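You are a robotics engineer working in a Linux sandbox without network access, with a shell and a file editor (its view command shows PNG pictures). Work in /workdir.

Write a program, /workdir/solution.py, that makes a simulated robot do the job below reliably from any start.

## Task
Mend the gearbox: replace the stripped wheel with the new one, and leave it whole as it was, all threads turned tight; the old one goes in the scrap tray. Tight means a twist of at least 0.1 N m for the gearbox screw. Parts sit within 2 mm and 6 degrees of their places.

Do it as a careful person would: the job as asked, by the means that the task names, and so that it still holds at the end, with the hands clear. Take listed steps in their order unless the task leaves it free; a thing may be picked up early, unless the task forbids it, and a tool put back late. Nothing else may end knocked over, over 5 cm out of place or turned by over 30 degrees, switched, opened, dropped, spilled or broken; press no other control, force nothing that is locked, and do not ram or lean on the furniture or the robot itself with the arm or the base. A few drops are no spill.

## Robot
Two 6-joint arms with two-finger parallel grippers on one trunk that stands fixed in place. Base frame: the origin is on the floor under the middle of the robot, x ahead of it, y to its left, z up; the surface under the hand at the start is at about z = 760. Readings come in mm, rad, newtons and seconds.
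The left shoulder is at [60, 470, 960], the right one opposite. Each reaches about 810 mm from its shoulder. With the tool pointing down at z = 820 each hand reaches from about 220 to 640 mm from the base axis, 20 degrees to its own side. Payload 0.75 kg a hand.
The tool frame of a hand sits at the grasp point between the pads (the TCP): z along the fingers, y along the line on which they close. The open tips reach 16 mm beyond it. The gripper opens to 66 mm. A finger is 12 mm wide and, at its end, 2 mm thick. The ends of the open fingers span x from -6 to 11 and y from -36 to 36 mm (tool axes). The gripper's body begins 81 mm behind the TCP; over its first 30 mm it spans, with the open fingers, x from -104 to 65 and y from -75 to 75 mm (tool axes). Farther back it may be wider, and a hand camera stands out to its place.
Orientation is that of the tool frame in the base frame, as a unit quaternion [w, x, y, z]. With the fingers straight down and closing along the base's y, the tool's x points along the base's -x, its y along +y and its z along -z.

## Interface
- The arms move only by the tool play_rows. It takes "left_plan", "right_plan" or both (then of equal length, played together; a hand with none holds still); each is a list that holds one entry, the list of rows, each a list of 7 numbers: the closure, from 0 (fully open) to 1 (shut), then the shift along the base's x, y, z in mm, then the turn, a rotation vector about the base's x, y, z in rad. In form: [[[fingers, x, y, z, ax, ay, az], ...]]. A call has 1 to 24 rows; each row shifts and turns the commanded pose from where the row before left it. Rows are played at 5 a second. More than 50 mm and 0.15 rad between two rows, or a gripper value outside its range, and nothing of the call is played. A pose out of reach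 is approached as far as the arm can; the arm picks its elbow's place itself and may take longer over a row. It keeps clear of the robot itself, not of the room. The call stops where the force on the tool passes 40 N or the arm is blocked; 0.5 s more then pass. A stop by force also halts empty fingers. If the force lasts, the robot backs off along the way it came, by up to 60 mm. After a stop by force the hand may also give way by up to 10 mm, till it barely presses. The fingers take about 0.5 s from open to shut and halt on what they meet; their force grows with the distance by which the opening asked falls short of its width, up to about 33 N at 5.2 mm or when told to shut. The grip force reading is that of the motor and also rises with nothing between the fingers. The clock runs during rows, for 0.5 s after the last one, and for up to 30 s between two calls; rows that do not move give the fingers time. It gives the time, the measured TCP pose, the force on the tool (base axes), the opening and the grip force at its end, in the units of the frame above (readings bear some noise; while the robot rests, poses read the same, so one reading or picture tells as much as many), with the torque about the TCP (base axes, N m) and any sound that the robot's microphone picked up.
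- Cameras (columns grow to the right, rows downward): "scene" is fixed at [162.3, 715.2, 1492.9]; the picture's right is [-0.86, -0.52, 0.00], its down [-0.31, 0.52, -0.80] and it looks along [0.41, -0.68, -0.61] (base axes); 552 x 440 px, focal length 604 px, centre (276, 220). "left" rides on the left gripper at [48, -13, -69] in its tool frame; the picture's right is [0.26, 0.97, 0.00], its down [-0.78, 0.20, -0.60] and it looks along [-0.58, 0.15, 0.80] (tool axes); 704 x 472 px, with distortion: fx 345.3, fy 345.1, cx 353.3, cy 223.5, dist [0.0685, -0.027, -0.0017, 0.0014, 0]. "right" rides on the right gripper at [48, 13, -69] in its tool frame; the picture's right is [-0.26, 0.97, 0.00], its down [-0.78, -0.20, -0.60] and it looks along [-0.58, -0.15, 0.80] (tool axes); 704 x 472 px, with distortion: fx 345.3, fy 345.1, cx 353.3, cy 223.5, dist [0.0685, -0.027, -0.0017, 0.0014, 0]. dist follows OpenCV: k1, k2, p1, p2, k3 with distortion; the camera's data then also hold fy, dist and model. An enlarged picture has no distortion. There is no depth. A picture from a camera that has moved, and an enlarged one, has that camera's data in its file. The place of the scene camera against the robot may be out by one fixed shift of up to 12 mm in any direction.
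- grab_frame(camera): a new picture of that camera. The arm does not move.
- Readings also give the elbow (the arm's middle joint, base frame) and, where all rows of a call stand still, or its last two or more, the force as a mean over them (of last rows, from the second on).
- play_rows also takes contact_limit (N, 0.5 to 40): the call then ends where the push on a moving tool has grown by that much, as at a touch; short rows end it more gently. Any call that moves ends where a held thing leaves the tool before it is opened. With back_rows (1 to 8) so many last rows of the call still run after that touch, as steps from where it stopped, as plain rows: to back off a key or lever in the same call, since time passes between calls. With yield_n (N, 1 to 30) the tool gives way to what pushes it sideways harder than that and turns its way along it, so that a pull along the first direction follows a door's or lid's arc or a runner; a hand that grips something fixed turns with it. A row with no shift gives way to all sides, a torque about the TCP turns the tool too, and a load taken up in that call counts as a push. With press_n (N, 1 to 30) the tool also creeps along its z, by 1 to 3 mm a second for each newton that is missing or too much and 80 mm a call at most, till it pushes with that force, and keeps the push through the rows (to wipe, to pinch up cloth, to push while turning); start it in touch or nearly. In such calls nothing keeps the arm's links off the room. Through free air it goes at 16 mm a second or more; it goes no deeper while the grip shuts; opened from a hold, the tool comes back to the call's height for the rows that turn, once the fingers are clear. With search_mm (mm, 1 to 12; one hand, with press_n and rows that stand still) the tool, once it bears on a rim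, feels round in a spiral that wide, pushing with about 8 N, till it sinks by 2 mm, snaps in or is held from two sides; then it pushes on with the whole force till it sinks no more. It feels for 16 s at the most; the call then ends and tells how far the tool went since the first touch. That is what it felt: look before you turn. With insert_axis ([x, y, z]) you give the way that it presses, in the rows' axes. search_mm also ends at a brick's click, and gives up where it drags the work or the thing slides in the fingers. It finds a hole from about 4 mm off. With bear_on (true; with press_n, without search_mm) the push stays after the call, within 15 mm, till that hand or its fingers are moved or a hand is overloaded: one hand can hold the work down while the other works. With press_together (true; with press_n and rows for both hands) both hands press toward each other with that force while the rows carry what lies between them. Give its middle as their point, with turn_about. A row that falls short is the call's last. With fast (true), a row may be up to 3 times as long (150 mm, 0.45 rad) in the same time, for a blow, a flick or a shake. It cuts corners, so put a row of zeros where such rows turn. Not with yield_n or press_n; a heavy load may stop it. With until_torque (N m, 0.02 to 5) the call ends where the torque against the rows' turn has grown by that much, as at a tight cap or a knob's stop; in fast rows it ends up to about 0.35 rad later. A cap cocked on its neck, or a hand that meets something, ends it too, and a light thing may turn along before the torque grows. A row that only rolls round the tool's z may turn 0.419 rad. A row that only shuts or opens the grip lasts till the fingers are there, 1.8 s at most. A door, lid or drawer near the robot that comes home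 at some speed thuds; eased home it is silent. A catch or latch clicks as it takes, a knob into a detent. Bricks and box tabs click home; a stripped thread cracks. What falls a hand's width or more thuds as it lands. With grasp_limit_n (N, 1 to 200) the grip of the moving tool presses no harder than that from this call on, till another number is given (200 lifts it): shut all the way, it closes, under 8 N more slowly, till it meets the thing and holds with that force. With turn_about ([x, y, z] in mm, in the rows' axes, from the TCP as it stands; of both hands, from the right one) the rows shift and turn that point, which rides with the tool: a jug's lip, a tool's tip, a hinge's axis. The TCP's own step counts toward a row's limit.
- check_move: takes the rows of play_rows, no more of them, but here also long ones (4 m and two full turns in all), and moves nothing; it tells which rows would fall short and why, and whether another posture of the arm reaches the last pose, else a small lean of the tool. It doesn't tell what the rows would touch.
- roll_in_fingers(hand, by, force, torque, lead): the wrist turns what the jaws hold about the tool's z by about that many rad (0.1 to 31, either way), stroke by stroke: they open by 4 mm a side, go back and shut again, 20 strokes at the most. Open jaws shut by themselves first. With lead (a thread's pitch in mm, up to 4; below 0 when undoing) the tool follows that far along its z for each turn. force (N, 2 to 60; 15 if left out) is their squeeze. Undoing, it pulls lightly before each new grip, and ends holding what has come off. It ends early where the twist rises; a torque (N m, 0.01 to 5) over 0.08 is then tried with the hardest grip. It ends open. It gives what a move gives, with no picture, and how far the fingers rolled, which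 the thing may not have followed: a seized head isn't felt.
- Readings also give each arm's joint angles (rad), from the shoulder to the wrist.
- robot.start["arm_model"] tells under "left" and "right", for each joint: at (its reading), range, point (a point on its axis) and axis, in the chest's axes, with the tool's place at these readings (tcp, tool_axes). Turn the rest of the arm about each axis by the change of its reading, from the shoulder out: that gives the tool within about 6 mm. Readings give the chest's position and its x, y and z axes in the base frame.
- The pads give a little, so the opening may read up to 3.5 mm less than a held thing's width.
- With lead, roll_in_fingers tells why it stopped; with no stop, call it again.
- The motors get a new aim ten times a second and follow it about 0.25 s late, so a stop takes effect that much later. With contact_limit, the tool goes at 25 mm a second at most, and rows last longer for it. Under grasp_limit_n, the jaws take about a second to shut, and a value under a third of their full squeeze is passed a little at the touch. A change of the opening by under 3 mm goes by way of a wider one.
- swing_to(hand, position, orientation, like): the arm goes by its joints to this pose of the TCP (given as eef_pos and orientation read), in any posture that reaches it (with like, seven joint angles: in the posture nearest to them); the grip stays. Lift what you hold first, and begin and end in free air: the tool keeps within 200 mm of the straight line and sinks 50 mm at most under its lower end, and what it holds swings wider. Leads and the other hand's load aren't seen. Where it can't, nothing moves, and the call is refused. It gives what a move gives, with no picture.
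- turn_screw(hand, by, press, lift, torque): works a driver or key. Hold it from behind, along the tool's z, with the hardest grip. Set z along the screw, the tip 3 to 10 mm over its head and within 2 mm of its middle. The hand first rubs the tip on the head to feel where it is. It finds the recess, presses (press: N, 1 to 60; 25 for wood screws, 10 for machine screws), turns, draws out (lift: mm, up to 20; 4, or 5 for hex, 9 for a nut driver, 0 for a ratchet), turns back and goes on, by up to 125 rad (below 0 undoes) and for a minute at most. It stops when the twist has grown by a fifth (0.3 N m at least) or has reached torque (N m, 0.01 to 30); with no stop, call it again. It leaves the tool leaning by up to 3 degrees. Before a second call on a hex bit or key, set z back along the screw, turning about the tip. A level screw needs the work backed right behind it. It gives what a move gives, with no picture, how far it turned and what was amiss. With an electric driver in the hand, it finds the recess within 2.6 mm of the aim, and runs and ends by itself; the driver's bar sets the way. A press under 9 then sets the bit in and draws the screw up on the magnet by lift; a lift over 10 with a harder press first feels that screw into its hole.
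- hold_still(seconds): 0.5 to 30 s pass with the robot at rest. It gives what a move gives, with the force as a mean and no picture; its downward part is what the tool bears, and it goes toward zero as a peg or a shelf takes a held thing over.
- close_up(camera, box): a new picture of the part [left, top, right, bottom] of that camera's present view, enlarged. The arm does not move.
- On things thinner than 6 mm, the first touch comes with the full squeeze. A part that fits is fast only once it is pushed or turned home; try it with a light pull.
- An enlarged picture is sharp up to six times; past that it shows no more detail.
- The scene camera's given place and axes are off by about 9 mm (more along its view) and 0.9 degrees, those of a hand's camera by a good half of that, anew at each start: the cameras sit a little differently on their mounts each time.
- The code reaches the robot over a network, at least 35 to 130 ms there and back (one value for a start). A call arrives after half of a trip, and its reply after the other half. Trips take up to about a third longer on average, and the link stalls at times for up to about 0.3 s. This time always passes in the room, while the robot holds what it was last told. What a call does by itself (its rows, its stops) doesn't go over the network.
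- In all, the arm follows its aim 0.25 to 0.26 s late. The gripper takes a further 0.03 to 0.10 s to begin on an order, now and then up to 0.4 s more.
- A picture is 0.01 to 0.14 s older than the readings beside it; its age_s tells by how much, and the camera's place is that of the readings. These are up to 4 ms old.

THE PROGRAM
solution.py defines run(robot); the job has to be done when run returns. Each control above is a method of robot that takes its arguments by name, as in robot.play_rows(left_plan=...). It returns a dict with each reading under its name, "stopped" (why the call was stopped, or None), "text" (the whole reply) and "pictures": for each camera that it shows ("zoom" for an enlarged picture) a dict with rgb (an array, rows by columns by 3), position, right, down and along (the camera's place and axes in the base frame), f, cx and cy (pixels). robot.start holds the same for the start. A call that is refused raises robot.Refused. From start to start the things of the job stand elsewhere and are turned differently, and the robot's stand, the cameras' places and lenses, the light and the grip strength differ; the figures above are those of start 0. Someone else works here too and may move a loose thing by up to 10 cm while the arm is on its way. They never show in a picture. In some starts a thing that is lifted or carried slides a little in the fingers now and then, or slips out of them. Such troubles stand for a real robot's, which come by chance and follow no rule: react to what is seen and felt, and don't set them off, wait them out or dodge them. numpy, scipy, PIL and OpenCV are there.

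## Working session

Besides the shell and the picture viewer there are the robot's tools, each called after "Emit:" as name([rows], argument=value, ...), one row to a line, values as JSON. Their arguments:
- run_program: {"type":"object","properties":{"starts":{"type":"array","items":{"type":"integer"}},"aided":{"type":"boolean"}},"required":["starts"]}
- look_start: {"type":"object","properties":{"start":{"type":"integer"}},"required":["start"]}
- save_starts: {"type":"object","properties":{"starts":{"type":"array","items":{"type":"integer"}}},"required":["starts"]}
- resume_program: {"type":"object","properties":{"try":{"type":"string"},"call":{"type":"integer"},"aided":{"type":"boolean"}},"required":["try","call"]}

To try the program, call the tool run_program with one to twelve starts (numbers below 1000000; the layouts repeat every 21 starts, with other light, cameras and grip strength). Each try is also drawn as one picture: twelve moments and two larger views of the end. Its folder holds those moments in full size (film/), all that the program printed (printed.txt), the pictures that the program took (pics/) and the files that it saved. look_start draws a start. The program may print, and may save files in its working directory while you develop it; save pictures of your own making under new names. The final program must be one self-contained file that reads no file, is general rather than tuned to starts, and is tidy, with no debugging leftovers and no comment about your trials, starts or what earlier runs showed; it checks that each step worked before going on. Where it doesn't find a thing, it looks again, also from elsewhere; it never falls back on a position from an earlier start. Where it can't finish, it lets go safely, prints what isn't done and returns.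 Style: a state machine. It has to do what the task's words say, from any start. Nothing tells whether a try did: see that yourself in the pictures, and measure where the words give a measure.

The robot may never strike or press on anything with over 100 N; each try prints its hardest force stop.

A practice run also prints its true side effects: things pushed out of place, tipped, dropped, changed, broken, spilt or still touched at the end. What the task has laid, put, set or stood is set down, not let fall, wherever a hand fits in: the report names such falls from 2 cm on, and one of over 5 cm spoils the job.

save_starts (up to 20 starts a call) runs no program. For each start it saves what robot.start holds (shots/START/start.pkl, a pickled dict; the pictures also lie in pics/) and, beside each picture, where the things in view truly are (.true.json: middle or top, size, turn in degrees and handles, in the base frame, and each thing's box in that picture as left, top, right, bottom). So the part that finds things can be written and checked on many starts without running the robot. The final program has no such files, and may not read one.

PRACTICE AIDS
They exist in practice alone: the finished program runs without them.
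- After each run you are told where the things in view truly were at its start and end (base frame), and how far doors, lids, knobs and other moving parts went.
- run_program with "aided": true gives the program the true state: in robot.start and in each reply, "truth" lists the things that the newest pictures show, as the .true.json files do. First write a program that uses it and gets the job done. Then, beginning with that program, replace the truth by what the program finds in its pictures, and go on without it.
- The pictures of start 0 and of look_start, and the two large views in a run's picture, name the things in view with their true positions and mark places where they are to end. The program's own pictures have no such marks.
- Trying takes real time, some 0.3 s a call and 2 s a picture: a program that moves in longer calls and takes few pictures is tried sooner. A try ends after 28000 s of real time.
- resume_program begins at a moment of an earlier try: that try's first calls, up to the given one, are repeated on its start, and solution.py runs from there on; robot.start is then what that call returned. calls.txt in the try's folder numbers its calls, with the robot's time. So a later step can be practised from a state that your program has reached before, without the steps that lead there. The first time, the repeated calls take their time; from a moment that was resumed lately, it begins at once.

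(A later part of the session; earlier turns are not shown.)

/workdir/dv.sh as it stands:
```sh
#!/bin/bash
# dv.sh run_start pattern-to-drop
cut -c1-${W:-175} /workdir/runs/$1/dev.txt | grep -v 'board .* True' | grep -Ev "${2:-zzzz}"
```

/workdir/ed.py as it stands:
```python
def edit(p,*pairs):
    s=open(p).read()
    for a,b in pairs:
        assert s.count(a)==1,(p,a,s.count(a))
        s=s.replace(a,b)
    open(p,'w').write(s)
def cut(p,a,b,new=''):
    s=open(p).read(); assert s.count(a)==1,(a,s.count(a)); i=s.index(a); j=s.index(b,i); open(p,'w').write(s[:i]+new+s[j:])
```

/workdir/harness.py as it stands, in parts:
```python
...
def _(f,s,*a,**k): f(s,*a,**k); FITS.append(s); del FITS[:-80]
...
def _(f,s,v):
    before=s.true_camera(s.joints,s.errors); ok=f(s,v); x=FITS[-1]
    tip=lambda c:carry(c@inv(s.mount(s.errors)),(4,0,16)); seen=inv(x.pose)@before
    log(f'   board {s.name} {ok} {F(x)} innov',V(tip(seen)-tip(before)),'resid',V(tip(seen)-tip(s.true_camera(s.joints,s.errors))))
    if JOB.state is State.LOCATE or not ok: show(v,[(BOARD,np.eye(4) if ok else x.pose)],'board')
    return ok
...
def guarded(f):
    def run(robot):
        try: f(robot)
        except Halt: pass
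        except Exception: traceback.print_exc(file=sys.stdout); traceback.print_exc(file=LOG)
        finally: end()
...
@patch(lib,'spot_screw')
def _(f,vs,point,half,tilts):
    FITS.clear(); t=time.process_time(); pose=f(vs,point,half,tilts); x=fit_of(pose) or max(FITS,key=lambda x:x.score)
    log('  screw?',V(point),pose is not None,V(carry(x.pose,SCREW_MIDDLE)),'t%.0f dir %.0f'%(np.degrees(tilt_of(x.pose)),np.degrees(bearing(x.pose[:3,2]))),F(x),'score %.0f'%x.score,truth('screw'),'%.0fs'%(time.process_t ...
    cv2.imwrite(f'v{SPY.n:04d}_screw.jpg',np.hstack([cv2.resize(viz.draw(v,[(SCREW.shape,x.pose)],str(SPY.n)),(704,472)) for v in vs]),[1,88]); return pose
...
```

Emit:
run_program(starts=[180,181,182,183,184,185,186,187,188,189], aided=true)

```text
start 180: the program ran to its end; ended at 653 s after 431 calls; force stops 0; side effects: none; picture: runs/055_start180/film.png
truly, at the start (base frame, mm): wheel middle [322.0, 283.0, 786.0], turned 146.0 degrees; gearbox cover middle [355.0, 90.0, 824.0], turned -125.0 degrees; gearbox screw middle [387.0, 135.0, 812.0], turned -90.0 degrees; gearbox screw middle [324.0, 45.0, 812.0], turned -90.0 degrees; scrap top [450.0, -180.0, 776.0], turned -90.0 degrees; yellow stubby screwdriver middle [325.0, -161.0, 820.0], turned 96.0 degrees; spare wiper motor middle [373.0, 31.0, 802.0], turned -90.0 degrees; scrap tray middle [450.0, -180.0, 785.0], turned -90.0 degrees; gearbox kit board middle [395.0, 70.0, 784.0], turned -90.0 degrees; red motor switch middle [588.0, -160.0, 878.0], turned to 12.0 degrees (shut -12.0, open 12.0); black switch box middle [588.0, -160.0, 865.0], turned -90.0 degrees; red battery lead middle [643.0, 0.0, 880.0]; red supply lead middle [600.0, -300.0, 861.0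]; black battery lead middle [701.0, -177.0, 895.0]; loose-ended white wire middle [704.0, -224.0, 880.0]; lead battery middle [743.0, -31.0, 908.0], turned -85.0 degrees
truly, at the end (base frame, mm): wheel middle [322.0, 283.0, 786.0], turned 146.0 degrees; gearbox cover middle [353.0, 91.0, 824.0], turned -124.0 degrees; gearbox screw middle [384.0, 137.0, 818.0], turned -125.0 degrees; gearbox screw middle [307.0, 40.0, 779.0], turned -54.0 degrees; scrap top [450.0, -180.0, 776.0], turned -90.0 degrees; spare wiper motor middle [372.0, 33.0, 802.0], turned -89.0 degrees; gearbox kit board middle [395.0, 70.0, 784.0], turned -90.0 degrees; yellow stubby screwdriver middle [325.0, -162.0, 820.0], turned 96.0 degrees; scrap tray middle [450.0, -180.0, 785.0], turned -90.0 degrees; red battery lead middle [643.0, 0.0, 880.0]; red motor switch middle [588.0, -160.0, 878.0], turned to 12.0 degrees (shut -12.0, open 12.0); black switch box middle [588.0, -160.0, 865.0], turned -90.0 degrees; red supply lead middle [600.0, -300.0, 861.0]; black test lead middle [619.0, -393.0, 871.0]; black crocodile clip middle [667.0, -345.0, 886.0], turned -90.0 degrees; white sensor cable middle [661.0, -447.0, 872.0]
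truly, parts that move: red motor switch turns from -12 (shut) to 12 (open) degrees: 12 at the start, 12 to 12 on the way, 12 at the end; yellow pointer turns from 0 (shut) to 140 (open) degrees: 97 at the start, 97 to 97 on the way, 97 at the end
0@0 1@33 2@220 [241] DROP T(32,45,46 y-163 t0) T(-31,-45,46 y-92 t0) T(0,0,34 y-125 t0)
[241] take off the cover: the cover has left the fingers
2@242 [317] DROP T(27,49,46 y-136 t63) T(-32,-44,48 y-95 t2) T(-1,2,33 y-125 t2)
[317] take off the cover: the cover has left the fingers
2@318 [337] DROP T(26,49,46 y-139 t64) T(-48,-50,7 y-54 t180) T(-2,1,34 y-124 t0)
[337] take off the cover: the cover has left the fingers
2@338 Traceback (most recent call last):
  File "/workdir/harness.py", line 159, in run
    try: f(robot)
         ~^^^^^^^
  File "solution.py", line 59, in run
    {0:cover,1:cover,2:cover,3:single,4:single,5:single,6:single,7:cover,8:single,9:cover}[n%10](harness.begin(robot),n,np.random.default_rng(n))
    ~~~~~~~~~~~~~~~~~~~~~~~~~~~~~~~~~~~~~~~~~~~~~~~~~~~~~~~~~~~~~~~~~~~~~~~~~~~~~~~~~~~~~~~~~~~~^^^^^^^^^^^^^^^^^^^^^^^^^^^^^^^^^^^^^^^^^^^^^^^^^
  File "solution.py", line 45, in cover
    until(job,State.RING_OFF); say('LAST',truth('screw'),truth('cover'))
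    ~~~~~^^^^^^^^^^^^^^^^^^^^
  File "solution.py", line 22, in until
    try: job.run()
         ~~~~~~~^^
  File "/workdir/lib.py", line 1729, in run
    self.state = self.step()
                 ~~~~~~~~~^^
  File "/workdir/harness.py", line 45, in <lambda>
    setattr(owner,name,lambda *a,**k:g(f,*a,**k))
                                     ~^^^^^^^^^^
  File "/workdir/harness.py", line 127, in _
    return f(s)
  File "/workdir/lib.py", line 1739, in step
    return getattr(self, self.state.name.lower())()
           ~~~~~~~~~~~~~~~~~~~~~~~~~~~~~~~~~~~~~~^^
  File "/workdir/lib.py", line 1787, in cover_off
    Stray(bench, screw).put_back()
    ~~~~~~~~~~~~~~~~~~~~~~~~~~~~^^
  File "/workdir/lib.py", line 1686, in put_back
    source = self.find(views, last)
  File "/workdir/lib.py", line 1620, in find
    pose = self.spot_on_board(point) if pose is None else pose
           ~~~~~~~~~~~~~~~~~~^^^^^^^
  File "/workdir/lib.py", line 1610, in spot_on_board
    pose = spot_screw(views, point, half, (0, LYING, np.pi), score)
  File "/workdir/harness.py", line 45, in <lambda>
    setattr(owner,name,lambda *a,**k:g(f,*a,**k))
                                     ~^^^^^^^^^^
TypeError: _() takes 5 positional arguments but 6 were given
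[431] END t 653 cpu 54

start 181: the program ran to its end; ended at 545 s after 356 calls; force stops 0; side effects: none; picture: runs/055_start181/film.png
truly, at the start (base frame, mm): wheel middle [365.0, 226.0, 786.0], turned 18.0 degrees; gearbox cover middle [405.0, 40.0, 824.0], turned -125.0 degrees; gearbox screw middle [437.0, 85.0, 812.0], turned -90.0 degrees; gearbox screw middle [374.0, -5.0, 812.0], turned -90.0 degrees; scrap top [500.0, -230.0, 776.0], turned -90.0 degrees; yellow stubby screwdriver middle [375.0, -211.0, 820.0], turned 96.0 degrees; spare wiper motor middle [423.0, -19.0, 802.0], turned -90.0 degrees; gearbox kit board middle [445.0, 20.0, 784.0], turned -90.0 degrees; scrap tray middle [500.0, -230.0, 785.0], turned -90.0 degrees; gearbox leaflet middle [690.0, 334.0, 893.0], turned -90.0 degrees; red motor switch middle [638.0, -210.0, 878.0], turned to 12.0 degrees (shut -12.0, open 12.0); black switch box middle [638.0, -210.0, 865.0], turned -90.0 degrees
truly, at the end (base frame, mm): wheel middle [365.0, 226.0, 786.0], turned 18.0 degrees; brass thrust ring middle [404.0, 42.0, 817.0], turned -91.0 degrees; gearbox cover middle [441.0, 169.0, 789.0], turned -80.0 degrees; gearbox screw middle [387.0, -5.0, 819.0], turned 143.0 degrees; stripped wheel middle [404.0, 42.0, 800.0], turned -91.0 degrees; scrap top [500.0, -230.0, 776.0], turned -90.0 degrees; gearbox kit board middle [445.0, 20.0, 784.0], turned -90.0 degrees; spare wiper motor middle [422.0, -17.0, 802.0], turned -90.0 degrees; yellow stubby screwdriver middle [375.0, -211.0, 820.0], turned 96.0 degrees; gearbox leaflet middle [690.0, 334.0, 893.0], turned -90.0 degrees; scrap tray middle [500.0, -230.0, 785.0], turned -90.0 degrees; red battery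 lead middle [693.0, -50.0, 880.0]; red supply lead middle [650.0, -350.0, 861.0]; red motor switch middle [638.0, -210.0, 878.0], turned to 12.0 degrees (shut -12.0, open 12.0); black switch box middle [638.0, -210.0, 865.0], turned -90.0 degrees; black test lead middle [669.0, -443.0, 871.0]
truly, parts that move: red motor switch turns from -12 (shut) to 12 (open) degrees: 12 at the start, 12 to 12 on the way, 12 at the end; yellow pointer turns from 0 (shut) to 140 (open) degrees: 97 at the start, 97 to 97 on the way, 97 at the end
0@0 1@33 2@204 [225] DROP T(31,45,46 y154 t0) T(-31,-45,46 y-21 t0) T(0,0,34 y-125 t0)
[225] take off the cover: the cover has left the fingers
2@226 [308] DROP T(33,47,47 y148 t5) T(-27,-44,52 y-9 t55) T(2,3,32 y-125 t5)
[308] take off the cover: the cover has left the fingers
2@309 [328] DROP T(28,49,49 y-37 t128) T(-25,-45,49 y85 t96) T(2,1,33 y-129 t5)
[328] take off the cover: the cover has left the fingers
2@329 3@356 [356] LAST T(25,51,49 y-35 t155) T(-18,-45,47 y143 t144) T(36,129,0 y-80 t0)
[356] END t 544 cpu 28

start 182: the program ran to its end; ended at 683 s after 472 calls; force stops 0; side effects: none; picture: runs/055_start182/film.png
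truly, at the start (base frame, mm): wheel middle [599.0, 168.0, 786.0], turned 65.0 degrees; gearbox cover middle [455.0, 90.0, 824.0], turned -125.0 degrees; gearbox screw middle [487.0, 135.0, 812.0], turned -90.0 degrees; gearbox screw middle [424.0, 45.0, 812.0], turned -90.0 degrees; scrap top [550.0, -180.0, 776.0], turned -90.0 degrees; yellow stubby screwdriver middle [425.0, -161.0, 820.0], turned 96.0 degrees; spare wiper motor middle [473.0, 31.0, 802.0], turned -90.0 degrees; scrap tray middle [550.0, -180.0, 785.0], turned -90.0 degrees; gearbox kit board middle [495.0, 70.0, 784.0], turned -90.0 degrees; red motor switch middle [688.0, -160.0, 878.0], turned to 12.0 degrees (shut -12.0, open 12.0); black switch box middle [688.0, -160.0, 865.0], turned -90.0 degrees; red battery lead middle [743.0, 0.0, 880.0]; red supply lead middle [700.0, -300.0, 861.0]
truly, at the end (base frame, mm): wheel middle [599.0, 168.0, 786.0], turned 65.0 degrees; gearbox cover middle [453.0, 91.0, 824.0], turned -124.0 degrees; gearbox screw middle [484.0, 137.0, 818.0], turned -53.0 degrees; gearbox screw middle [402.0, 45.0, 776.0], turned -169.0 degrees; scrap top [550.0, -180.0, 776.0], turned -90.0 degrees; spare wiper motor middle [472.0, 33.0, 802.0], turned -89.0 degrees; gearbox kit board middle [495.0, 70.0, 784.0], turned -90.0 degrees; yellow stubby screwdriver middle [425.0, -162.0, 820.0], turned 96.0 degrees; scrap tray middle [550.0, -180.0, 785.0], turned -90.0 degrees; red battery lead middle [743.0, 0.0, 880.0]; red motor switch middle [688.0, -160.0, 878.0], turned to 12.0 degrees (shut -12.0, open 12.0); black switch box middle [688.0, -160.0, 865.0], turned -90.0 degrees; red crocodile clip middle [809.0, -28.0, 963.0], turned -85.0 degrees; red supply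 lead middle [700.0, -300.0, 861.0]; black test lead middle [719.0, -393.0, 871.0]; lead battery middle [843.0, -31.0, 908.0], turned -85.0 degrees
truly, parts that move: red motor switch turns from -12 (shut) to 12 (open) degrees: 12 at the start, 12 to 12 on the way, 12 at the end
0@0 1@33 2@231 [252] DROP T(31,44,46 y-45 t0) T(-32,-46,46 y167 t0) T(0,-1,34 y-125 t0)
[252] take off the cover: the cover has left the fingers
2@253 [335] DROP T(29,47,46 y-55 t0) T(-33,-44,46 y177 t0) T(-2,2,34 y-124 t0)
[335] take off the cover: the cover has left the fingers
2@336 [412] DROP T(29,48,46 y-54 t0) T(-53,-45,4 y-169 t75) T(-2,2,34 y-124 t0)
[412] take off the cover: the cover has left the fingers
2@413 Traceback (most recent call last):
  File "/workdir/harness.py", line 159, in run
    try: f(robot)
         ~^^^^^^^
  File "solution.py", line 59, in run
    {0:cover,1:cover,2:cover,3:single,4:single,5:single,6:single,7:cover,8:single,9:cover}[n%10](harness.begin(robot),n,np.random.default_rng(n))
    ~~~~~~~~~~~~~~~~~~~~~~~~~~~~~~~~~~~~~~~~~~~~~~~~~~~~~~~~~~~~~~~~~~~~~~~~~~~~~~~~~~~~~~~~~~~~^^^^^^^^^^^^^^^^^^^^^^^^^^^^^^^^^^^^^^^^^^^^^^^^^
  File "solution.py", line 45, in cover
    until(job,State.RING_OFF); say('LAST',truth('screw'),truth('cover'))
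    ~~~~~^^^^^^^^^^^^^^^^^^^^
  File "solution.py", line 22, in until
    try: job.run()
         ~~~~~~~^^
  File "/workdir/lib.py", line 1729, in run
    self.state = self.step()
                 ~~~~~~~~~^^
  File "/workdir/harness.py", line 45, in <lambda>
    setattr(owner,name,lambda *a,**k:g(f,*a,**k))
                                     ~^^^^^^^^^^
  File "/workdir/harness.py", line 127, in _
    return f(s)
  File "/workdir/lib.py", line 1739, in step
    return getattr(self, self.state.name.lower())()
           ~~~~~~~~~~~~~~~~~~~~~~~~~~~~~~~~~~~~~~^^
  File "/workdir/lib.py", line 1787, in cover_off
    Stray(bench, screw).put_back()
    ~~~~~~~~~~~~~~~~~~~~~~~~~~~~^^
  File "/workdir/lib.py", line 1686, in put_back
    source = self.find(views, last)
  File "/workdir/lib.py", line 1620, in find
    pose = self.spot_on_board(point) if pose is None else pose
           ~~~~~~~~~~~~~~~~~~^^^^^^^
  File "/workdir/lib.py", line 1610, in spot_on_board
    pose = spot_screw(views, point, half, (0, LYING, np.pi), score)
  File "/workdir/harness.py", line 45, in <lambda>
    setattr(owner,name,lambda *a,**k:g(f,*a,**k))
                                     ~^^^^^^^^^^
TypeError: _() takes 5 positional arguments but 6 were given
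[472] END t 683 cpu 42

start 183: the program ran to its end; ended at 282 s after 186 calls; force stops 0; side effects: none; picture: runs/055_start183/film.png
truly, at the start (base frame, mm): wheel middle [496.0, 402.0, 783.0], turned 144.0 degrees; gearbox cover middle [405.0, 90.0, 824.0], turned -125.0 degrees; gearbox screw middle [437.0, 135.0, 812.0], turned -90.0 degrees; gearbox screw middle [374.0, 45.0, 812.0], turned -90.0 degrees; scrap top [500.0, -180.0, 776.0], turned -90.0 degrees; yellow stubby screwdriver middle [375.0, -161.0, 820.0], turned 96.0 degrees; spare wiper motor middle [423.0, 31.0, 802.0], turned -90.0 degrees; gearbox kit board middle [445.0, 70.0, 784.0], turned -90.0 degrees; scrap tray middle [500.0, -180.0, 785.0], turned -90.0 degrees; red motor switch middle [638.0, -161.0, 878.0], turned to 12.0 degrees (shut -12.0, open 12.0); black switch box middle [638.0, -160.0, 865.0], turned -90.0 degrees; red battery lead middle [693.0, 0.0, 880.0]; red crocodile clip middle [759.0, -28.0, 963.0], turned -85.0 degrees; red supply lead middle [650.0, -300.0, 861.0]; black battery lead middle [751.0, -177.0, 895.0]
truly, at the end (base frame, mm): wheel middle [496.0, 402.0, 783.0], turned 144.0 degrees; gearbox cover middle [406.0, 89.0, 824.0], turned -125.0 degrees; gearbox screw middle [437.0, 134.0, 812.0], turned -90.0 degrees; gearbox screw middle [333.0, 24.0, 776.0], turned 100.0 degrees; scrap top [500.0, -180.0, 776.0], turned -90.0 degrees; spare wiper motor middle [423.0, 30.0, 802.0], turned -90.0 degrees; gearbox kit board middle [445.0, 70.0, 784.0], turned -90.0 degrees; scrap tray middle [500.0, -180.0, 785.0], turned -90.0 degrees; red battery lead middle [693.0, 0.0, 880.0]; red motor switch middle [638.0, -161.0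, 878.0], turned to 12.0 degrees (shut -12.0, open 12.0); black switch box middle [638.0, -160.0, 865.0], turned -90.0 degrees; red supply lead middle [650.0, -300.0, 861.0]; black test lead middle [669.0, -394.0, 871.0]; red crocodile clip middle [759.0, -28.0, 963.0], turned -85.0 degrees; lead battery middle [793.0, -31.0, 908.0], turned -85.0 degrees; black crocodile clip middle [717.0, -345.0, 886.0], turned -90.0 degrees
truly, parts that move: red motor switch turns from -12 (shut) to 12 (open) degrees: 12 at the start, 12 to 12 on the way, 12 at the end; yellow pointer turns from 0 (shut) to 140 (open) degrees: 97 at the start, 97 to 97 on the way, 97 at the end
0@0 1@33 [161] OUT T(32,44,40 y-90 t0) T(-72,-66,4 y100 t75)
Traceback (most recent call last):
  File "/workdir/harness.py", line 159, in run
    try: f(robot)
         ~^^^^^^^
  File "solution.py", line 59, in run
    {0:cover,1:cover,2:cover,3:single,4:single,5:single,6:single,7:cover,8:single,9:cover}[n%10](harness.begin(robot),n,np.random.default_rng(n))
    ~~~~~~~~~~~~~~~~~~~~~~~~~~~~~~~~~~~~~~~~~~~~~~~~~~~~~~~~~~~~~~~~~~~~~~~~~~~~~~~~~~~~~~~~~~~~^^^^^^^^^^^^^^^^^^^^^^^^^^^^^^^^^^^^^^^^^^^^^^^^^
  File "solution.py", line 34, in single
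    harness.LOOKS[0]=0; Stray(b,s).put_back(); say('BACK',truth('screw')); break
                        ~~~~~~~~~~~~~~~~~~~^^
  File "/workdir/lib.py", line 1686, in put_back
    source = self.find(views, last)
  File "/workdir/lib.py", line 1620, in find
    pose = self.spot_on_board(point) if pose is None else pose
           ~~~~~~~~~~~~~~~~~~^^^^^^^
  File "/workdir/lib.py", line 1610, in spot_on_board
    pose = spot_screw(views, point, half, (0, LYING, np.pi), score)
  File "/workdir/harness.py", line 45, in <lambda>
    setattr(owner,name,lambda *a,**k:g(f,*a,**k))
                                     ~^^^^^^^^^^
TypeError: _() takes 5 positional arguments but 6 were given
[186] END t 281 cpu 20

start 184: the program ran to its end; ended at 283 s after 184 calls; force stops 0; side effects: none; picture: runs/055_start184/film.png
truly, at the start (base frame, mm): wheel middle [451.0, 425.0, 786.0], turned -140.0 degrees; gearbox cover middle [405.0, 140.0, 824.0], turned -125.0 degrees; gearbox screw middle [437.0, 185.0, 812.0], turned -90.0 degrees; gearbox screw middle [374.0, 95.0, 812.0], turned -90.0 degrees; scrap top [500.0, -130.0, 776.0], turned -90.0 degrees; yellow stubby screwdriver middle [375.0, -111.0, 820.0], turned 96.0 degrees; spare wiper motor middle [423.0, 81.0, 802.0], turned -90.0 degrees; gearbox kit board middle [445.0, 120.0, 784.0], turned -90.0 degrees; scrap tray middle [500.0, -130.0, 785.0], turned -90.0 degrees; red motor switch middle [638.0, -111.0, 878.0], turned to 12.0 degrees (shut -12.0, open 12.0); black switch box middle [638.0, -110.0, 865.0], turned -90.0 degrees; red battery lead middle [693.0, 50.0, 880.0]; red supply lead middle [650.0, -250.0, 861.0]; red crocodile clip middle [759.0, 22.0, 963.0], turned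 -85.0 degrees; black battery lead middle [751.0, -127.0, 895.0]
truly, at the end (base frame, mm): wheel middle [451.0, 425.0, 786.0], turned -140.0 degrees; gearbox cover middle [405.0, 141.0, 824.0], turned -125.0 degrees; gearbox screw middle [476.0, 219.0, 776.0], turned -1.0 degrees; scrap top [500.0, -130.0, 776.0], turned -90.0 degrees; gearbox kit board middle [445.0, 120.0, 784.0], turned -90.0 degrees; spare wiper motor middle [423.0, 82.0, 802.0], turned -90.0 degrees; red battery lead middle [693.0, 50.0, 880.0]; yellow stubby screwdriver middle [375.0, -112.0, 820.0], turned 96.0 degrees; gearbox leaflet middle [715.0, 413.0, 893.0], turned -97.0 degrees; scrap tray middle [500.0, -130.0, 785.0], turned -90.0 degrees; red crocodile clip middle [759.0, 22.0, 963.0], turned -85.0 degrees; red motor switch middle [638.0, -111.0, 878.0], turned to 12.0 degrees (shut -12.0, open 12.0); black switch box middle [638.0, -110.0, 865.0], turned -90.0 degrees; red supply lead middle [650.0, -250.0, 861.0]; black test lead middle [669.0, -344.0, 871.0]; lead battery middle [793.0, 19.0, 908.0], turned -85.0 degrees
truly, parts that move: red motor switch turns from -12 (shut) to 12 (open) degrees: 12 at the start, 12 to 12 on the way, 12 at the end; yellow pointer turns from 0 (shut) to 140 (open) degrees: 97 at the start, 97 to 97 on the way, 97 at the end
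0@0 1@33 [159] OUT T(71,79,4 y-1 t74) T(-32,-44,40 y-90 t0)
Traceback (most recent call last):
  File "/workdir/harness.py", line 159, in run
    try: f(robot)
         ~^^^^^^^
  File "solution.py", line 59, in run
    {0:cover,1:cover,2:cover,3:single,4:single,5:single,6:single,7:cover,8:single,9:cover}[n%10](harness.begin(robot),n,np.random.default_rng(n))
    ~~~~~~~~~~~~~~~~~~~~~~~~~~~~~~~~~~~~~~~~~~~~~~~~~~~~~~~~~~~~~~~~~~~~~~~~~~~~~~~~~~~~~~~~~~~~^^^^^^^^^^^^^^^^^^^^^^^^^^^^^^^^^^^^^^^^^^^^^^^^^
  File "solution.py", line 34, in single
    harness.LOOKS[0]=0; Stray(b,s).put_back(); say('BACK',truth('screw')); break
                        ~~~~~~~~~~~~~~~~~~~^^
  File "/workdir/lib.py", line 1686, in put_back
    source = self.find(views, last)
  File "/workdir/lib.py", line 1620, in find
    pose = self.spot_on_board(point) if pose is None else pose
           ~~~~~~~~~~~~~~~~~~^^^^^^^
  File "/workdir/lib.py", line 1610, in spot_on_board
    pose = spot_screw(views, point, half, (0, LYING, np.pi), score)
  File "/workdir/harness.py", line 45, in <lambda>
    setattr(owner,name,lambda *a,**k:g(f,*a,**k))
                                     ~^^^^^^^^^^
TypeError: _() takes 5 positional arguments but 6 were given
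[184] END t 283 cpu 20

start 185: the program ran to its end; ended at 248 s after 172 calls; force stops 0; side effects: none; picture: runs/055_start185/film.png
truly, at the start (base frame, mm): wheel middle [371.0, 264.0, 786.0], turned 135.0 degrees; gearbox cover middle [355.0, 90.0, 824.0], turned -125.0 degrees; gearbox screw middle [387.0, 135.0, 812.0], turned -90.0 degrees; gearbox screw middle [324.0, 45.0, 812.0], turned -90.0 degrees; scrap top [450.0, -180.0, 776.0], turned -90.0 degrees; yellow stubby screwdriver middle [325.0, -161.0, 820.0], turned 96.0 degrees; spare wiper motor middle [373.0, 31.0, 802.0], turned -90.0 degrees; gearbox kit board middle [395.0, 70.0, 784.0], turned -90.0 degrees; scrap tray middle [450.0, -180.0, 785.0], turned -90.0 degrees; red motor switch middle [588.0, -161.0, 878.0], turned to 12.0 degrees (shut -12.0, open 12.0); black switch box middle [588.0, -160.0, 865.0], turned -90.0 degrees; red battery lead middle [643.0, 0.0, 880.0]; red crocodile clip middle [709.0, -28.0, 963.0], turned -85.0 degrees; red supply lead middle [600.0, -300.0, 861.0]
truly, at the end (base frame, mm): wheel middle [371.0, 264.0, 786.0], turned 135.0 degrees; gearbox cover middle [356.0, 90.0, 824.0], turned -126.0 degrees; gearbox screw middle [388.0, 135.0, 812.0], turned -90.0 degrees; gearbox screw middle [308.0, 33.0, 776.0], turned 71.0 degrees; scrap top [450.0, -180.0, 776.0], turned -90.0 degrees; spare wiper motor middle [373.0, 30.0, 802.0], turned -91.0 degrees; gearbox kit board middle [395.0, 70.0, 784.0], turned -90.0 degrees; yellow stubby screwdriver middle [325.0, -162.0, 820.0], turned 96.0 degrees; scrap tray middle [450.0, -180.0, 785.0], turned -90.0 degrees; red battery lead middle [643.0, 0.0, 880.0]; red motor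 switch middle [588.0, -161.0, 878.0], turned to 12.0 degrees (shut -12.0, open 12.0); black switch box middle [588.0, -160.0, 865.0], turned -90.0 degrees; red supply lead middle [600.0, -300.0, 861.0]; black test lead middle [619.0, -394.0, 871.0]; black crocodile clip middle [667.0, -345.0, 886.0], turned -90.0 degrees; white sensor cable middle [661.0, -447.0, 872.0]
truly, parts that move: red motor switch turns from -12 (shut) to 12 (open) degrees: 12 at the start, 12 to 12 on the way, 12 at the end; yellow pointer turns from 0 (shut) to 140 (open) degrees: 97 at the start, 97 to 97 on the way, 97 at the end
0@0 1@33 [147] OUT T(33,45,40 y-90 t0) T(-47,-57,4 y71 t74)
Traceback (most recent call last):
  File "/workdir/harness.py", line 159, in run
    try: f(robot)
         ~^^^^^^^
  File "solution.py", line 59, in run
    {0:cover,1:cover,2:cover,3:single,4:single,5:single,6:single,7:cover,8:single,9:cover}[n%10](harness.begin(robot),n,np.random.default_rng(n))
    ~~~~~~~~~~~~~~~~~~~~~~~~~~~~~~~~~~~~~~~~~~~~~~~~~~~~~~~~~~~~~~~~~~~~~~~~~~~~~~~~~~~~~~~~~~~~^^^^^^^^^^^^^^^^^^^^^^^^^^^^^^^^^^^^^^^^^^^^^^^^^
  File "solution.py", line 34, in single
    harness.LOOKS[0]=0; Stray(b,s).put_back(); say('BACK',truth('screw')); break
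                        ~~~~~~~~~~~~~~~~~~~^^
  File "/workdir/lib.py", line 1686, in put_back
    source = self.find(views, last)
  File "/workdir/lib.py", line 1620, in find
    pose = self.spot_on_board(point) if pose is None else pose
           ~~~~~~~~~~~~~~~~~~^^^^^^^
  File "/workdir/lib.py", line 1610, in spot_on_board
    pose = spot_screw(views, point, half, (0, LYING, np.pi), score)
  File "/workdir/harness.py", line 45, in <lambda>
    setattr(owner,name,lambda *a,**k:g(f,*a,**k))
                                     ~^^^^^^^^^^
TypeError: _() takes 5 positional arguments but 6 were given
[172] END t 248 cpu 21

start 186: the program ran to its end; ended at 344 s after 245 calls; force stops 0; side effects: none; picture: runs/055_start186/film.png
truly, at the start (base frame, mm): wheel middle [340.0, 209.0, 786.0], turned -9.0 degrees; gearbox cover middle [405.0, 90.0, 824.0], turned -125.0 degrees; gearbox screw middle [437.0, 135.0, 812.0], turned -90.0 degrees; gearbox screw middle [374.0, 45.0, 812.0], turned -90.0 degrees; scrap top [500.0, -180.0, 776.0], turned -90.0 degrees; yellow stubby screwdriver middle [375.0, -161.0, 820.0], turned 96.0 degrees; spare wiper motor middle [423.0, 31.0, 802.0], turned -90.0 degrees; gearbox kit board middle [445.0, 70.0, 784.0], turned -90.0 degrees; scrap tray middle [500.0, -180.0, 785.0], turned -90.0 degrees; red motor switch middle [638.0, -160.0, 878.0], turned to 12.0 degrees (shut -12.0, open 12.0); black switch box middle [638.0, -160.0, 865.0], turned -90.0 degrees; red battery lead middle [693.0, 0.0, 880.0]; red supply lead middle [650.0, -300.0, 861.0]; red crocodile clip middle [759.0, -28.0, 963.0], turned -85.0 degrees; black battery lead middle [751.0, -177.0, 895.0]; gearbox leaflet middle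 [713.0, 383.0, 893.0], turned -93.0 degrees
truly, at the end (base frame, mm): wheel middle [340.0, 209.0, 786.0], turned -9.0 degrees; gearbox cover middle [405.0, 91.0, 824.0], turned -125.0 degrees; gearbox screw middle [479.0, 177.0, 779.0], turned 132.0 degrees; gearbox screw middle [373.0, 46.0, 812.0], turned -90.0 degrees; scrap top [500.0, -180.0, 776.0], turned -90.0 degrees; gearbox kit board middle [445.0, 70.0, 784.0], turned -90.0 degrees; spare wiper motor middle [423.0, 31.0, 802.0], turned -90.0 degrees; yellow stubby screwdriver middle [375.0, -162.0, 820.0], turned 96.0 degrees; red battery lead middle [693.0, 0.0, 880.0]; gearbox leaflet middle [713.0, 383.0, 893.0], turned -93.0 degrees; scrap tray middle [500.0, -180.0, 785.0], turned -90.0 degrees; red crocodile clip middle [759.0, -28.0, 963.0], turned -85.0 degrees; red motor switch middle [638.0, -160.0, 878.0], turned to 12.0 degrees (shut -12.0, open 12.0); black switch box middle [638.0, -160.0, 865.0], turned -90.0 degrees; red supply lead middle [650.0, -300.0, 861.0]; black test lead middle [669.0, -393.0, 871.0]
truly, parts that move: red motor switch turns from -12 (shut) to 12 (open) degrees: 12 at the start, 12 to 12 on the way, 12 at the end
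0@0 1@33 [158] OUT T(34,47,46 y-69 t54) T(-32,-45,40 y-90 t0)
[201] BACK T(32,45,46 y-166 t0) T(-31,-44,40 y-90 t0)
[220] OUT T(74,87,7 y132 t180) T(-32,-44,40 y-90 t0)
Traceback (most recent call last):
  File "/workdir/harness.py", line 159, in run
    try: f(robot)
         ~^^^^^^^
  File "solution.py", line 59, in run
    {0:cover,1:cover,2:cover,3:single,4:single,5:single,6:single,7:cover,8:single,9:cover}[n%10](harness.begin(robot),n,np.random.default_rng(n))
    ~~~~~~~~~~~~~~~~~~~~~~~~~~~~~~~~~~~~~~~~~~~~~~~~~~~~~~~~~~~~~~~~~~~~~~~~~~~~~~~~~~~~~~~~~~~~^^^^^^^^^^^^^^^^^^^^^^^^^^^^^^^^^^^^^^^^^^^^^^^^^
  File "solution.py", line 34, in single
    harness.LOOKS[0]=0; Stray(b,s).put_back(); say('BACK',truth('screw')); break
                        ~~~~~~~~~~~~~~~~~~~^^
  File "/workdir/lib.py", line 1686, in put_back
    source = self.find(views, last)
  File "/workdir/lib.py", line 1620, in find
    pose = self.spot_on_board(point) if pose is None else pose
           ~~~~~~~~~~~~~~~~~~^^^^^^^
  File "/workdir/lib.py", line 1610, in spot_on_board
    pose = spot_screw(views, point, half, (0, LYING, np.pi), score)
  File "/workdir/harness.py", line 45, in <lambda>
    setattr(owner,name,lambda *a,**k:g(f,*a,**k))
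                                     ~^^^^^^^^^^
TypeError: _() takes 5 positional arguments but 6 were given
[245] END t 344 cpu 41

start 187: the program ran to its end; ended at 495 s after 323 calls; force stops 0; side effects: none; picture: runs/055_start187/film.png
truly, at the start (base frame, mm): wheel middle [462.0, 422.0, 786.0], turned -113.0 degrees; gearbox cover middle [405.0, 140.0, 824.0], turned -125.0 degrees; gearbox screw middle [437.0, 185.0, 812.0], turned -90.0 degrees; gearbox screw middle [374.0, 95.0, 812.0], turned -90.0 degrees; scrap top [500.0, -130.0, 776.0], turned -90.0 degrees; yellow stubby screwdriver middle [375.0, -111.0, 820.0], turned 96.0 degrees; spare wiper motor middle [423.0, 81.0, 802.0], turned -90.0 degrees; scrap tray middle [500.0, -130.0, 785.0], turned -90.0 degrees; gearbox kit board middle [445.0, 120.0, 784.0], turned -90.0 degrees; red motor switch middle [638.0, -111.0, 878.0], turned to 12.0 degrees (shut -12.0, open 12.0); black switch box middle [638.0, -110.0, 865.0], turned -90.0 degrees; red battery lead middle [693.0, 50.0, 880.0]; red supply lead middle [650.0, -250.0, 861.0]; red crocodile clip middle [759.0, 22.0, 963.0], turned -85.0 degrees; black battery lead middle [751.0, -127.0, 895.0]; loose-ended white wire middle [754.0, -174.0, 880.0]
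truly, at the end (base frame, mm): wheel middle [462.0, 422.0, 786.0], turned -113.0 degrees; gearbox cover middle [403.0, 142.0, 824.0], turned -124.0 degrees; gearbox screw middle [424.0, 246.0, 776.0], turned -120.0 degrees; gearbox screw middle [372.0, 96.0, 818.0], turned -61.0 degrees; scrap top [500.0, -130.0, 776.0], turned -90.0 degrees; gearbox kit board middle [445.0, 120.0, 784.0], turned -90.0 degrees; spare wiper motor middle [422.0, 82.0, 802.0], turned -90.0 degrees; yellow stubby screwdriver middle [375.0, -112.0, 820.0], turned 96.0 degrees; gearbox leaflet middle [724.0, 418.0, 893.0], turned -83.0 degrees; red battery lead middle [693.0, 50.0, 880.0]; scrap tray middle [500.0, -130.0, 785.0], turned -90.0 degrees; red supply lead middle [650.0, -250.0, 861.0]; black test lead middle [669.0, -344.0, 871.0]; red crocodile clip middle [759.0, 22.0, 963.0], turned -85.0 degrees; red motor switch middle [638.0, -111.0, 878.0], turned to 12.0 degrees (shut -12.0, open 12.0); black switch box middle [638.0, -110.0, 865.0], turned -90.0 degrees
truly, parts that move: red motor switch turns from -12 (shut) to 12 (open) degrees: 12 at the start, 12 to 12 on the way, 12 at the end
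0@0 1@33 2@239 [262] DROP T(23,44,47 y-62 t70) T(-32,-44,46 y-61 t0) T(-1,2,34 y-124 t0)
[262] take off the cover: the cover has left the fingers
2@263 Traceback (most recent call last):
  File "/workdir/harness.py", line 159, in run
    try: f(robot)
         ~^^^^^^^
  File "solution.py", line 59, in run
    {0:cover,1:cover,2:cover,3:single,4:single,5:single,6:single,7:cover,8:single,9:cover}[n%10](harness.begin(robot),n,np.random.default_rng(n))
    ~~~~~~~~~~~~~~~~~~~~~~~~~~~~~~~~~~~~~~~~~~~~~~~~~~~~~~~~~~~~~~~~~~~~~~~~~~~~~~~~~~~~~~~~~~~~^^^^^^^^^^^^^^^^^^^^^^^^^^^^^^^^^^^^^^^^^^^^^^^^^
  File "solution.py", line 45, in cover
    until(job,State.RING_OFF); say('LAST',truth('screw'),truth('cover'))
    ~~~~~^^^^^^^^^^^^^^^^^^^^
  File "solution.py", line 22, in until
    try: job.run()
         ~~~~~~~^^
  File "/workdir/lib.py", line 1729, in run
    self.state = self.step()
                 ~~~~~~~~~^^
  File "/workdir/harness.py", line 45, in <lambda>
    setattr(owner,name,lambda *a,**k:g(f,*a,**k))
                                     ~^^^^^^^^^^
  File "/workdir/harness.py", line 127, in _
    return f(s)
  File "/workdir/lib.py", line 1739, in step
    return getattr(self, self.state.name.lower())()
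           ~~~~~~~~~~~~~~~~~~~~~~~~~~~~~~~~~~~~~~^^
  File "/workdir/lib.py", line 1787, in cover_off
    Stray(bench, screw).put_back()
    ~~~~~~~~~~~~~~~~~~~~~~~~~~~~^^
  File "/workdir/lib.py", line 1686, in put_back
    source = self.find(views, last)
  File "/workdir/lib.py", line 1620, in find
    pose = self.spot_on_board(point) if pose is None else pose
           ~~~~~~~~~~~~~~~~~~^^^^^^^
  File "/workdir/lib.py", line 1610, in spot_on_board
    pose = spot_screw(views, point, half, (0, LYING, np.pi), score)
  File "/workdir/harness.py", line 45, in <lambda>
    setattr(owner,name,lambda *a,**k:g(f,*a,**k))
                                     ~^^^^^^^^^^
TypeError: _() takes 5 positional arguments but 6 were given
[323] END t 495 cpu 37

start 188: the program ran to its end; ended at 289 s after 190 calls; force stops 0; side effects: none; picture: runs/055_start188/film.png
truly, at the start (base frame, mm): wheel middle [501.0, 236.0, 786.0], turned -169.0 degrees; gearbox cover middle [455.0, 40.0, 824.0], turned -125.0 degrees; gearbox screw middle [487.0, 85.0, 812.0], turned -90.0 degrees; gearbox screw middle [424.0, -5.0, 812.0], turned -90.0 degrees; scrap top [550.0, -230.0, 776.0], turned -90.0 degrees; yellow stubby screwdriver middle [425.0, -211.0, 820.0], turned 96.0 degrees; gearbox kit board middle [495.0, 20.0, 784.0], turned -90.0 degrees; spare wiper motor middle [473.0, -19.0, 802.0], turned -90.0 degrees; scrap tray middle [550.0, -230.0, 785.0], turned -90.0 degrees
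truly, at the end (base frame, mm): wheel middle [501.0, 236.0, 786.0], turned -169.0 degrees; gearbox cover middle [455.0, 41.0, 824.0], turned -125.0 degrees; gearbox screw middle [500.0, 169.0, 779.0], turned 177.0 degrees; gearbox screw middle [423.0, -4.0, 812.0], turned -90.0 degrees; scrap top [550.0, -230.0, 776.0], turned -90.0 degrees; gearbox kit board middle [495.0, 20.0, 784.0], turned -90.0 degrees; spare wiper motor middle [473.0, -18.0, 802.0], turned -90.0 degrees; yellow stubby screwdriver middle [425.0, -212.0, 820.0], turned 96.0 degrees; red battery lead middle [743.0, -50.0, 880.0]; gearbox leaflet middle [755.0, 315.0, 893.0], turned -85.0 degrees; scrap tray middle [550.0, -230.0, 785.0], turned -90.0 degrees; red crocodile clip middle [809.0, -78.0, 963.0], turned -85.0 degrees; red motor switch middle [688.0, -210.0, 878.0], turned to 12.0 degrees (shut -12.0, open 12.0); black switch box middle [688.0, -210.0, 865.0], turned -90.0 degrees; lead battery middle [843.0, -81.0, 908.0], turned -85.0 degrees; red supply lead middle [700.0, -350.0, 861.0]
truly, parts that move: red motor switch turns from -12 (shut) to 12 (open) degrees: 12 at the start, 12 to 12 on the way, 12 at the end
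0@0 1@33 [165] OUT T(45,129,7 y177 t180) T(-32,-44,40 y-90 t0)
Traceback (most recent call last):
  File "/workdir/harness.py", line 159, in run
    try: f(robot)
         ~^^^^^^^
  File "solution.py", line 59, in run
    {0:cover,1:cover,2:cover,3:single,4:single,5:single,6:single,7:cover,8:single,9:cover}[n%10](harness.begin(robot),n,np.random.default_rng(n))
    ~~~~~~~~~~~~~~~~~~~~~~~~~~~~~~~~~~~~~~~~~~~~~~~~~~~~~~~~~~~~~~~~~~~~~~~~~~~~~~~~~~~~~~~~~~~~^^^^^^^^^^^^^^^^^^^^^^^^^^^^^^^^^^^^^^^^^^^^^^^^^
  File "solution.py", line 34, in single
    harness.LOOKS[0]=0; Stray(b,s).put_back(); say('BACK',truth('screw')); break
                        ~~~~~~~~~~~~~~~~~~~^^
  File "/workdir/lib.py", line 1686, in put_back
    source = self.find(views, last)
  File "/workdir/lib.py", line 1620, in find
    pose = self.spot_on_board(point) if pose is None else pose
           ~~~~~~~~~~~~~~~~~~^^^^^^^
  File "/workdir/lib.py", line 1610, in spot_on_board
    pose = spot_screw(views, point, half, (0, LYING, np.pi), score)
  File "/workdir/harness.py", line 45, in <lambda>
    setattr(owner,name,lambda *a,**k:g(f,*a,**k))
                                     ~^^^^^^^^^^
TypeError: _() takes 5 positional arguments but 6 were given
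[190] END t 288 cpu 20

start 189: the program ran to its end; ended at 537 s after 340 calls; force stops 0; side effects: none; picture: runs/055_start189/film.png
truly, at the start (base frame, mm): wheel middle [479.0, 178.0, 786.0], turned 69.0 degrees; gearbox cover middle [405.0, -10.0, 824.0], turned -125.0 degrees; gearbox screw middle [437.0, 35.0, 812.0], turned -90.0 degrees; gearbox screw middle [374.0, -55.0, 812.0], turned -90.0 degrees; scrap top [500.0, -280.0, 776.0], turned -90.0 degrees; yellow stubby screwdriver middle [375.0, -261.0, 820.0], turned 96.0 degrees; spare wiper motor middle [423.0, -69.0, 802.0], turned -90.0 degrees; gearbox kit board middle [445.0, -30.0, 784.0], turned -90.0 degrees; scrap tray middle [500.0, -280.0, 785.0], turned -90.0 degrees; red motor switch middle [638.0, -260.0, 878.0], turned to 12.0 degrees (shut -12.0, open 12.0); black switch box middle [638.0, -260.0, 865.0], turned -90.0 degrees; red battery lead middle [693.0, -100.0, 880.0]
truly, at the end (base frame, mm): wheel middle [479.0, 178.0, 786.0], turned 69.0 degrees; gearbox cover middle [405.0, -10.0, 824.0], turned -125.0 degrees; gearbox screw middle [437.0, 36.0, 818.0], turned -8.0 degrees; gearbox screw middle [342.0, -100.0, 776.0], turned -20.0 degrees; scrap top [500.0, -280.0, 776.0], turned -90.0 degrees; spare wiper motor middle [423.0, -69.0, 802.0], turned -90.0 degrees; gearbox kit board middle [445.0, -30.0, 784.0], turned -90.0 degrees; scrap tray middle [500.0, -280.0, 785.0], turned -90.0 degrees; red motor switch middle [638.0, -260.0, 878.0], turned to 12.0 degrees (shut -12.0, open 12.0); black switch box middle [638.0, -260.0, 865.0], turned -90.0 degrees; red battery lead middle [693.0, -100.0, 880.0]; red supply lead middle [650.0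, -400.0, 861.0]; red crocodile clip middle [759.0, -128.0, 963.0], turned -85.0 degrees; black battery lead middle [751.0, -277.0, 895.0]; lead battery middle [793.0, -131.0, 908.0], turned -85.0 degrees
truly, parts that move: red motor switch turns from -12 (shut) to 12 (open) degrees: 12 at the start, 12 to 12 on the way, 12 at the end; yellow pointer turns from 0 (shut) to 140 (open) degrees: 97 at the start, 97 to 97 on the way, 97 at the end
0@0 1@33 2@216 [237] DROP T(31,46,46 y-9 t0) T(-32,-42,46 y-117 t27) T(0,1,34 y-124 t0)
[237] take off the cover: the cover has left the fingers
2@238 Traceback (most recent call last):
  File "/workdir/harness.py", line 159, in run
    try: f(robot)
         ~^^^^^^^
  File "solution.py", line 59, in run
    {0:cover,1:cover,2:cover,3:single,4:single,5:single,6:single,7:cover,8:single,9:cover}[n%10](harness.begin(robot),n,np.random.default_rng(n))
    ~~~~~~~~~~~~~~~~~~~~~~~~~~~~~~~~~~~~~~~~~~~~~~~~~~~~~~~~~~~~~~~~~~~~~~~~~~~~~~~~~~~~~~~~~~~~^^^^^^^^^^^^^^^^^^^^^^^^^^^^^^^^^^^^^^^^^^^^^^^^^
  File "solution.py", line 45, in cover
    until(job,State.RING_OFF); say('LAST',truth('screw'),truth('cover'))
    ~~~~~^^^^^^^^^^^^^^^^^^^^
  File "solution.py", line 22, in until
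    try: job.run()
         ~~~~~~~^^
  File "/workdir/lib.py", line 1729, in run
    self.state = self.step()
                 ~~~~~~~~~^^
  File "/workdir/harness.py", line 45, in <lambda>
    setattr(owner,name,lambda *a,**k:g(f,*a,**k))
                                     ~^^^^^^^^^^
  File "/workdir/harness.py", line 127, in _
    return f(s)
  File "/workdir/lib.py", line 1739, in step
    return getattr(self, self.state.name.lower())()
           ~~~~~~~~~~~~~~~~~~~~~~~~~~~~~~~~~~~~~~^^
  File "/workdir/lib.py", line 1787, in cover_off
    Stray(bench, screw).put_back()
    ~~~~~~~~~~~~~~~~~~~~~~~~~~~~^^
  File "/workdir/lib.py", line 1686, in put_back
    source = self.find(views, last)
  File "/workdir/lib.py", line 1620, in find
    pose = self.spot_on_board(point) if pose is None else pose
           ~~~~~~~~~~~~~~~~~~^^^^^^^
  File "/workdir/lib.py", line 1610, in spot_on_board
    pose = spot_screw(views, point, half, (0, LYING, np.pi), score)
  File "/workdir/harness.py", line 45, in <lambda>
    setattr(owner,name,lambda *a,**k:g(f,*a,**k))
                                     ~^^^^^^^^^^
TypeError: _() takes 5 positional arguments but 6 were given
[340] END t 537 cpu 39
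```

```bash
cd /workdir && cp solution_048.py solution.py; python3 - <<'E'
from ed import *
edit('harness.py',('def _(f,vs,point,half,tilts):','def _(f,vs,point,half,*rest):'),('pose=f(vs,point,half,tilts)','pose=f(vs,point,half,*rest)'),
('traceback.print_exc(file=sys.stdout);','traceback.print_exc(limit=-1,chain=False,file=sys.stdout);'))
E
cat > sv.sh <<'E'
#!/bin/bash
# sv.sh run_start from to : screw recovery log
echo "== $1"; W=185 ./dv.sh $1 'head|land|stroke|ncc|rise|=====|spot new|screw\? \(.*40.5\) False' | awk -F'[][ ]' -v a=$2 -v b=$3 '/^\[/ && $2>=a && $2<=b' | sed -E 's/T\(-?(29|3[0-3]),-?4[3-7],40 y-(89|9[01]) t0\)//; s/ lead \([^)]*\)//; s/ F \[[^]]*\]//; s/ dev[0-9.]+//; s/ moved \([^)]*\)//; s/^\[([0-9]+) [0-9]+\] +/\1 /'
E
chmod +x sv.sh; ./sv.sh 055_start180 317 420; ./sv.sh 055_start187 262 325; ./sv.sh 055_start189 280 340
```

```text
== 055_start180
317 DROP T(27,49,46 y-136 t63) T(-32,-44,48 y-95 t2) T(-1,2,33 y-125 t2)
317 take off the cover: the cover has left the fingers
325 spot cover 25 (-2.2,2.6,35.7 y54.7 t2.5) n121 s0.79 dark T(-1,2,33 y-125 t2) 0.8s
328 spot cover 25 (-1.8,2.3,35.2 y54.2 t2.1) n114 s0.73 dark T(-1,2,33 y-125 t2) 0.9s
328 pick cover (-1.8,2.3,35.2 y54.2 t2.1) lean 9.3 rel 10 room 13.5 69.2
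331 down x1 miss (-0.8,-0.4,-0.1) bend 1.60
333 picked gap 26.9
337 DROP T(26,49,46 y-139 t64) T(-48,-50,7 y-54 t180) T(-2,1,34 y-124 t0)
337 take off the cover: the cover has left the fingers
345 spot cover 25 (-2.6,2.0,33.9 y55.3 t0.5) n114 s0.73 dark T(-2,1,34 y-124 t0) 1.0s
357 in ear False (28.8,47.0,0.0) n129 s0.67 votes 0.18 top 51.7 T(26,49,46 y-139 t64) T(-48,-50,7 y-54 t180)
357 screw? (28.8,47.0,40.5) True (25.4,49.1,45.9) t66 dir 149 n335 s0.79 score 53 T(26,49,46 y-139 t64) T(-48,-50,7 y-54 t180) 7s
357 move screw left lean 29 roll -2.3 -> lean 38 roll -2.5 (28.8,47.0,38.0 y-179.7 t0.0) 9s
360 down x1 miss (-0.0,-0.8,-0.6) bend 2.06
362 grip screw miss (-0.9,1.3,-1.0) gap 17.2
363 gripped gap 9.9
368 hold screw gap 9.9 (29.8,47.0,81.3) t1 T(30,48,80 y-122 t10) T(-48,-50,7 y-54 t180)
374 down x6 miss (-1.4,-0.4,-1.3) bend 0.91
376 lowered 1.3 (29.2,46.5,39.3 y-179.6 t0.3) gap 9.9
376 release screw (29.2,46.5,39.3 y-179.6 t0.3)
391 in ear True (29.4,46.9,0.0) n140 s0.98 votes 0.70 top 53.1 T(29,47,46 y-125 t0) T(-48,-50,7 y-54 t180)
419 in ear False (-32.8,-44.3,0.0) n162 s0.84 votes 0.22 top 46.8 T(29,47,46 y-125 t0) T(-48,-50,7 y-54 t180)
== 055_start187
262 DROP T(23,44,47 y-62 t70) T(-32,-44,46 y-61 t0) T(-1,2,34 y-124 t0)
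262 take off the cover: the cover has left the fingers
270 spot cover 25 (-1.7,2.2,34.1 y55.4 t0.4) n129 s0.83 dark T(-1,2,34 y-124 t0) 1.3s
282 in ear False (29.7,47.4,-0.0) n163 s0.85 votes 0.23 top 48.9 T(23,44,47 y-62 t70) T(-32,-44,46 y-61 t0)
282 screw? (29.7,47.4,40.5) True (22.6,43.9,46.4) t71 dir -146 n356 s0.81 score 59 T(23,44,47 y-62 t70) T(-32,-44,46 y-61 t0) 7s
282 move screw left lean 0 roll -1.6 -> lean 3 roll -2.8 (26.2,101.4,3.5 y144.3 t74.5) 2s
285 down x1 miss (0.5,-0.4,1.3) bend 1.56
287 grip screw miss (-0.7,-0.4,0.2) gap 18.6
288 gripped gap 9.6
293 hold screw gap 9.6 (21.6,105.4,118.4) t75 T(22,105,119 y-123 t70) T(-33,-44,46 y-61 t0)
294 down x1 miss (-0.6,-0.8,-0.4) bend 1.83
296 lowered -0.6 (25.4,101.9,2.8 y144.8 t73.7) gap 9.6
296 release screw (25.4,101.9,2.8 y144.8 t73.7)
311 in ear False (29.4,47.6,-0.0) n150 s0.78 votes 0.21 top 51.7 T(19,106,4 y-120 t75) T(-33,-44,46 y-61 t0)
323 END t 495 cpu 37
== 055_start189
297 in ear False (-31.6,-44.6,0.0) n146 s0.76 votes 0.23 top 51.0 T(32,46,46 y-8 t0) T(-32,-42,45 y-104 t42)
297 screw? (-31.6,-44.6,40.5) True (-31.9,-41.6,44.9) t44 dir 93 n356 s0.84 score 69 T(32,46,46 y-8 t0) T(-32,-42,45 y-104 t42) 7s
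297 move screw right lean 11 roll -0.2 -> lean 22 roll -2.0 (-55.8,-84.4,3.5 y-159.8 t74.5) 3s
302 down x3 miss (0.5,-1.0,1.1) bend 1.47
304 grip screw miss (0.9,0.1,0.0) gap 19.3
305 gripped gap 9.8
310 hold screw gap 9.7 (-61.2,-89.3,116.4) t74 T(32,46,46 y-8 t0) T(-62,-89,116 y0 t67)
311 down x1 miss (0.7,1.0,-0.8) bend 1.97
313 lowered -0.9 (-57.0,-86.6,2.6 y-154.4 t74.5) gap 9.7
313 release screw (-57.0,-86.6,2.6 y-154.4 t74.5)
328 in ear False (-32.1,-45.1,0.0) n117 s0.61 votes 0.19 top 46.8 T(32,46,46 y-8 t0) T(-63,-90,4 y-20 t74)
340 END t 537 cpu 39
```

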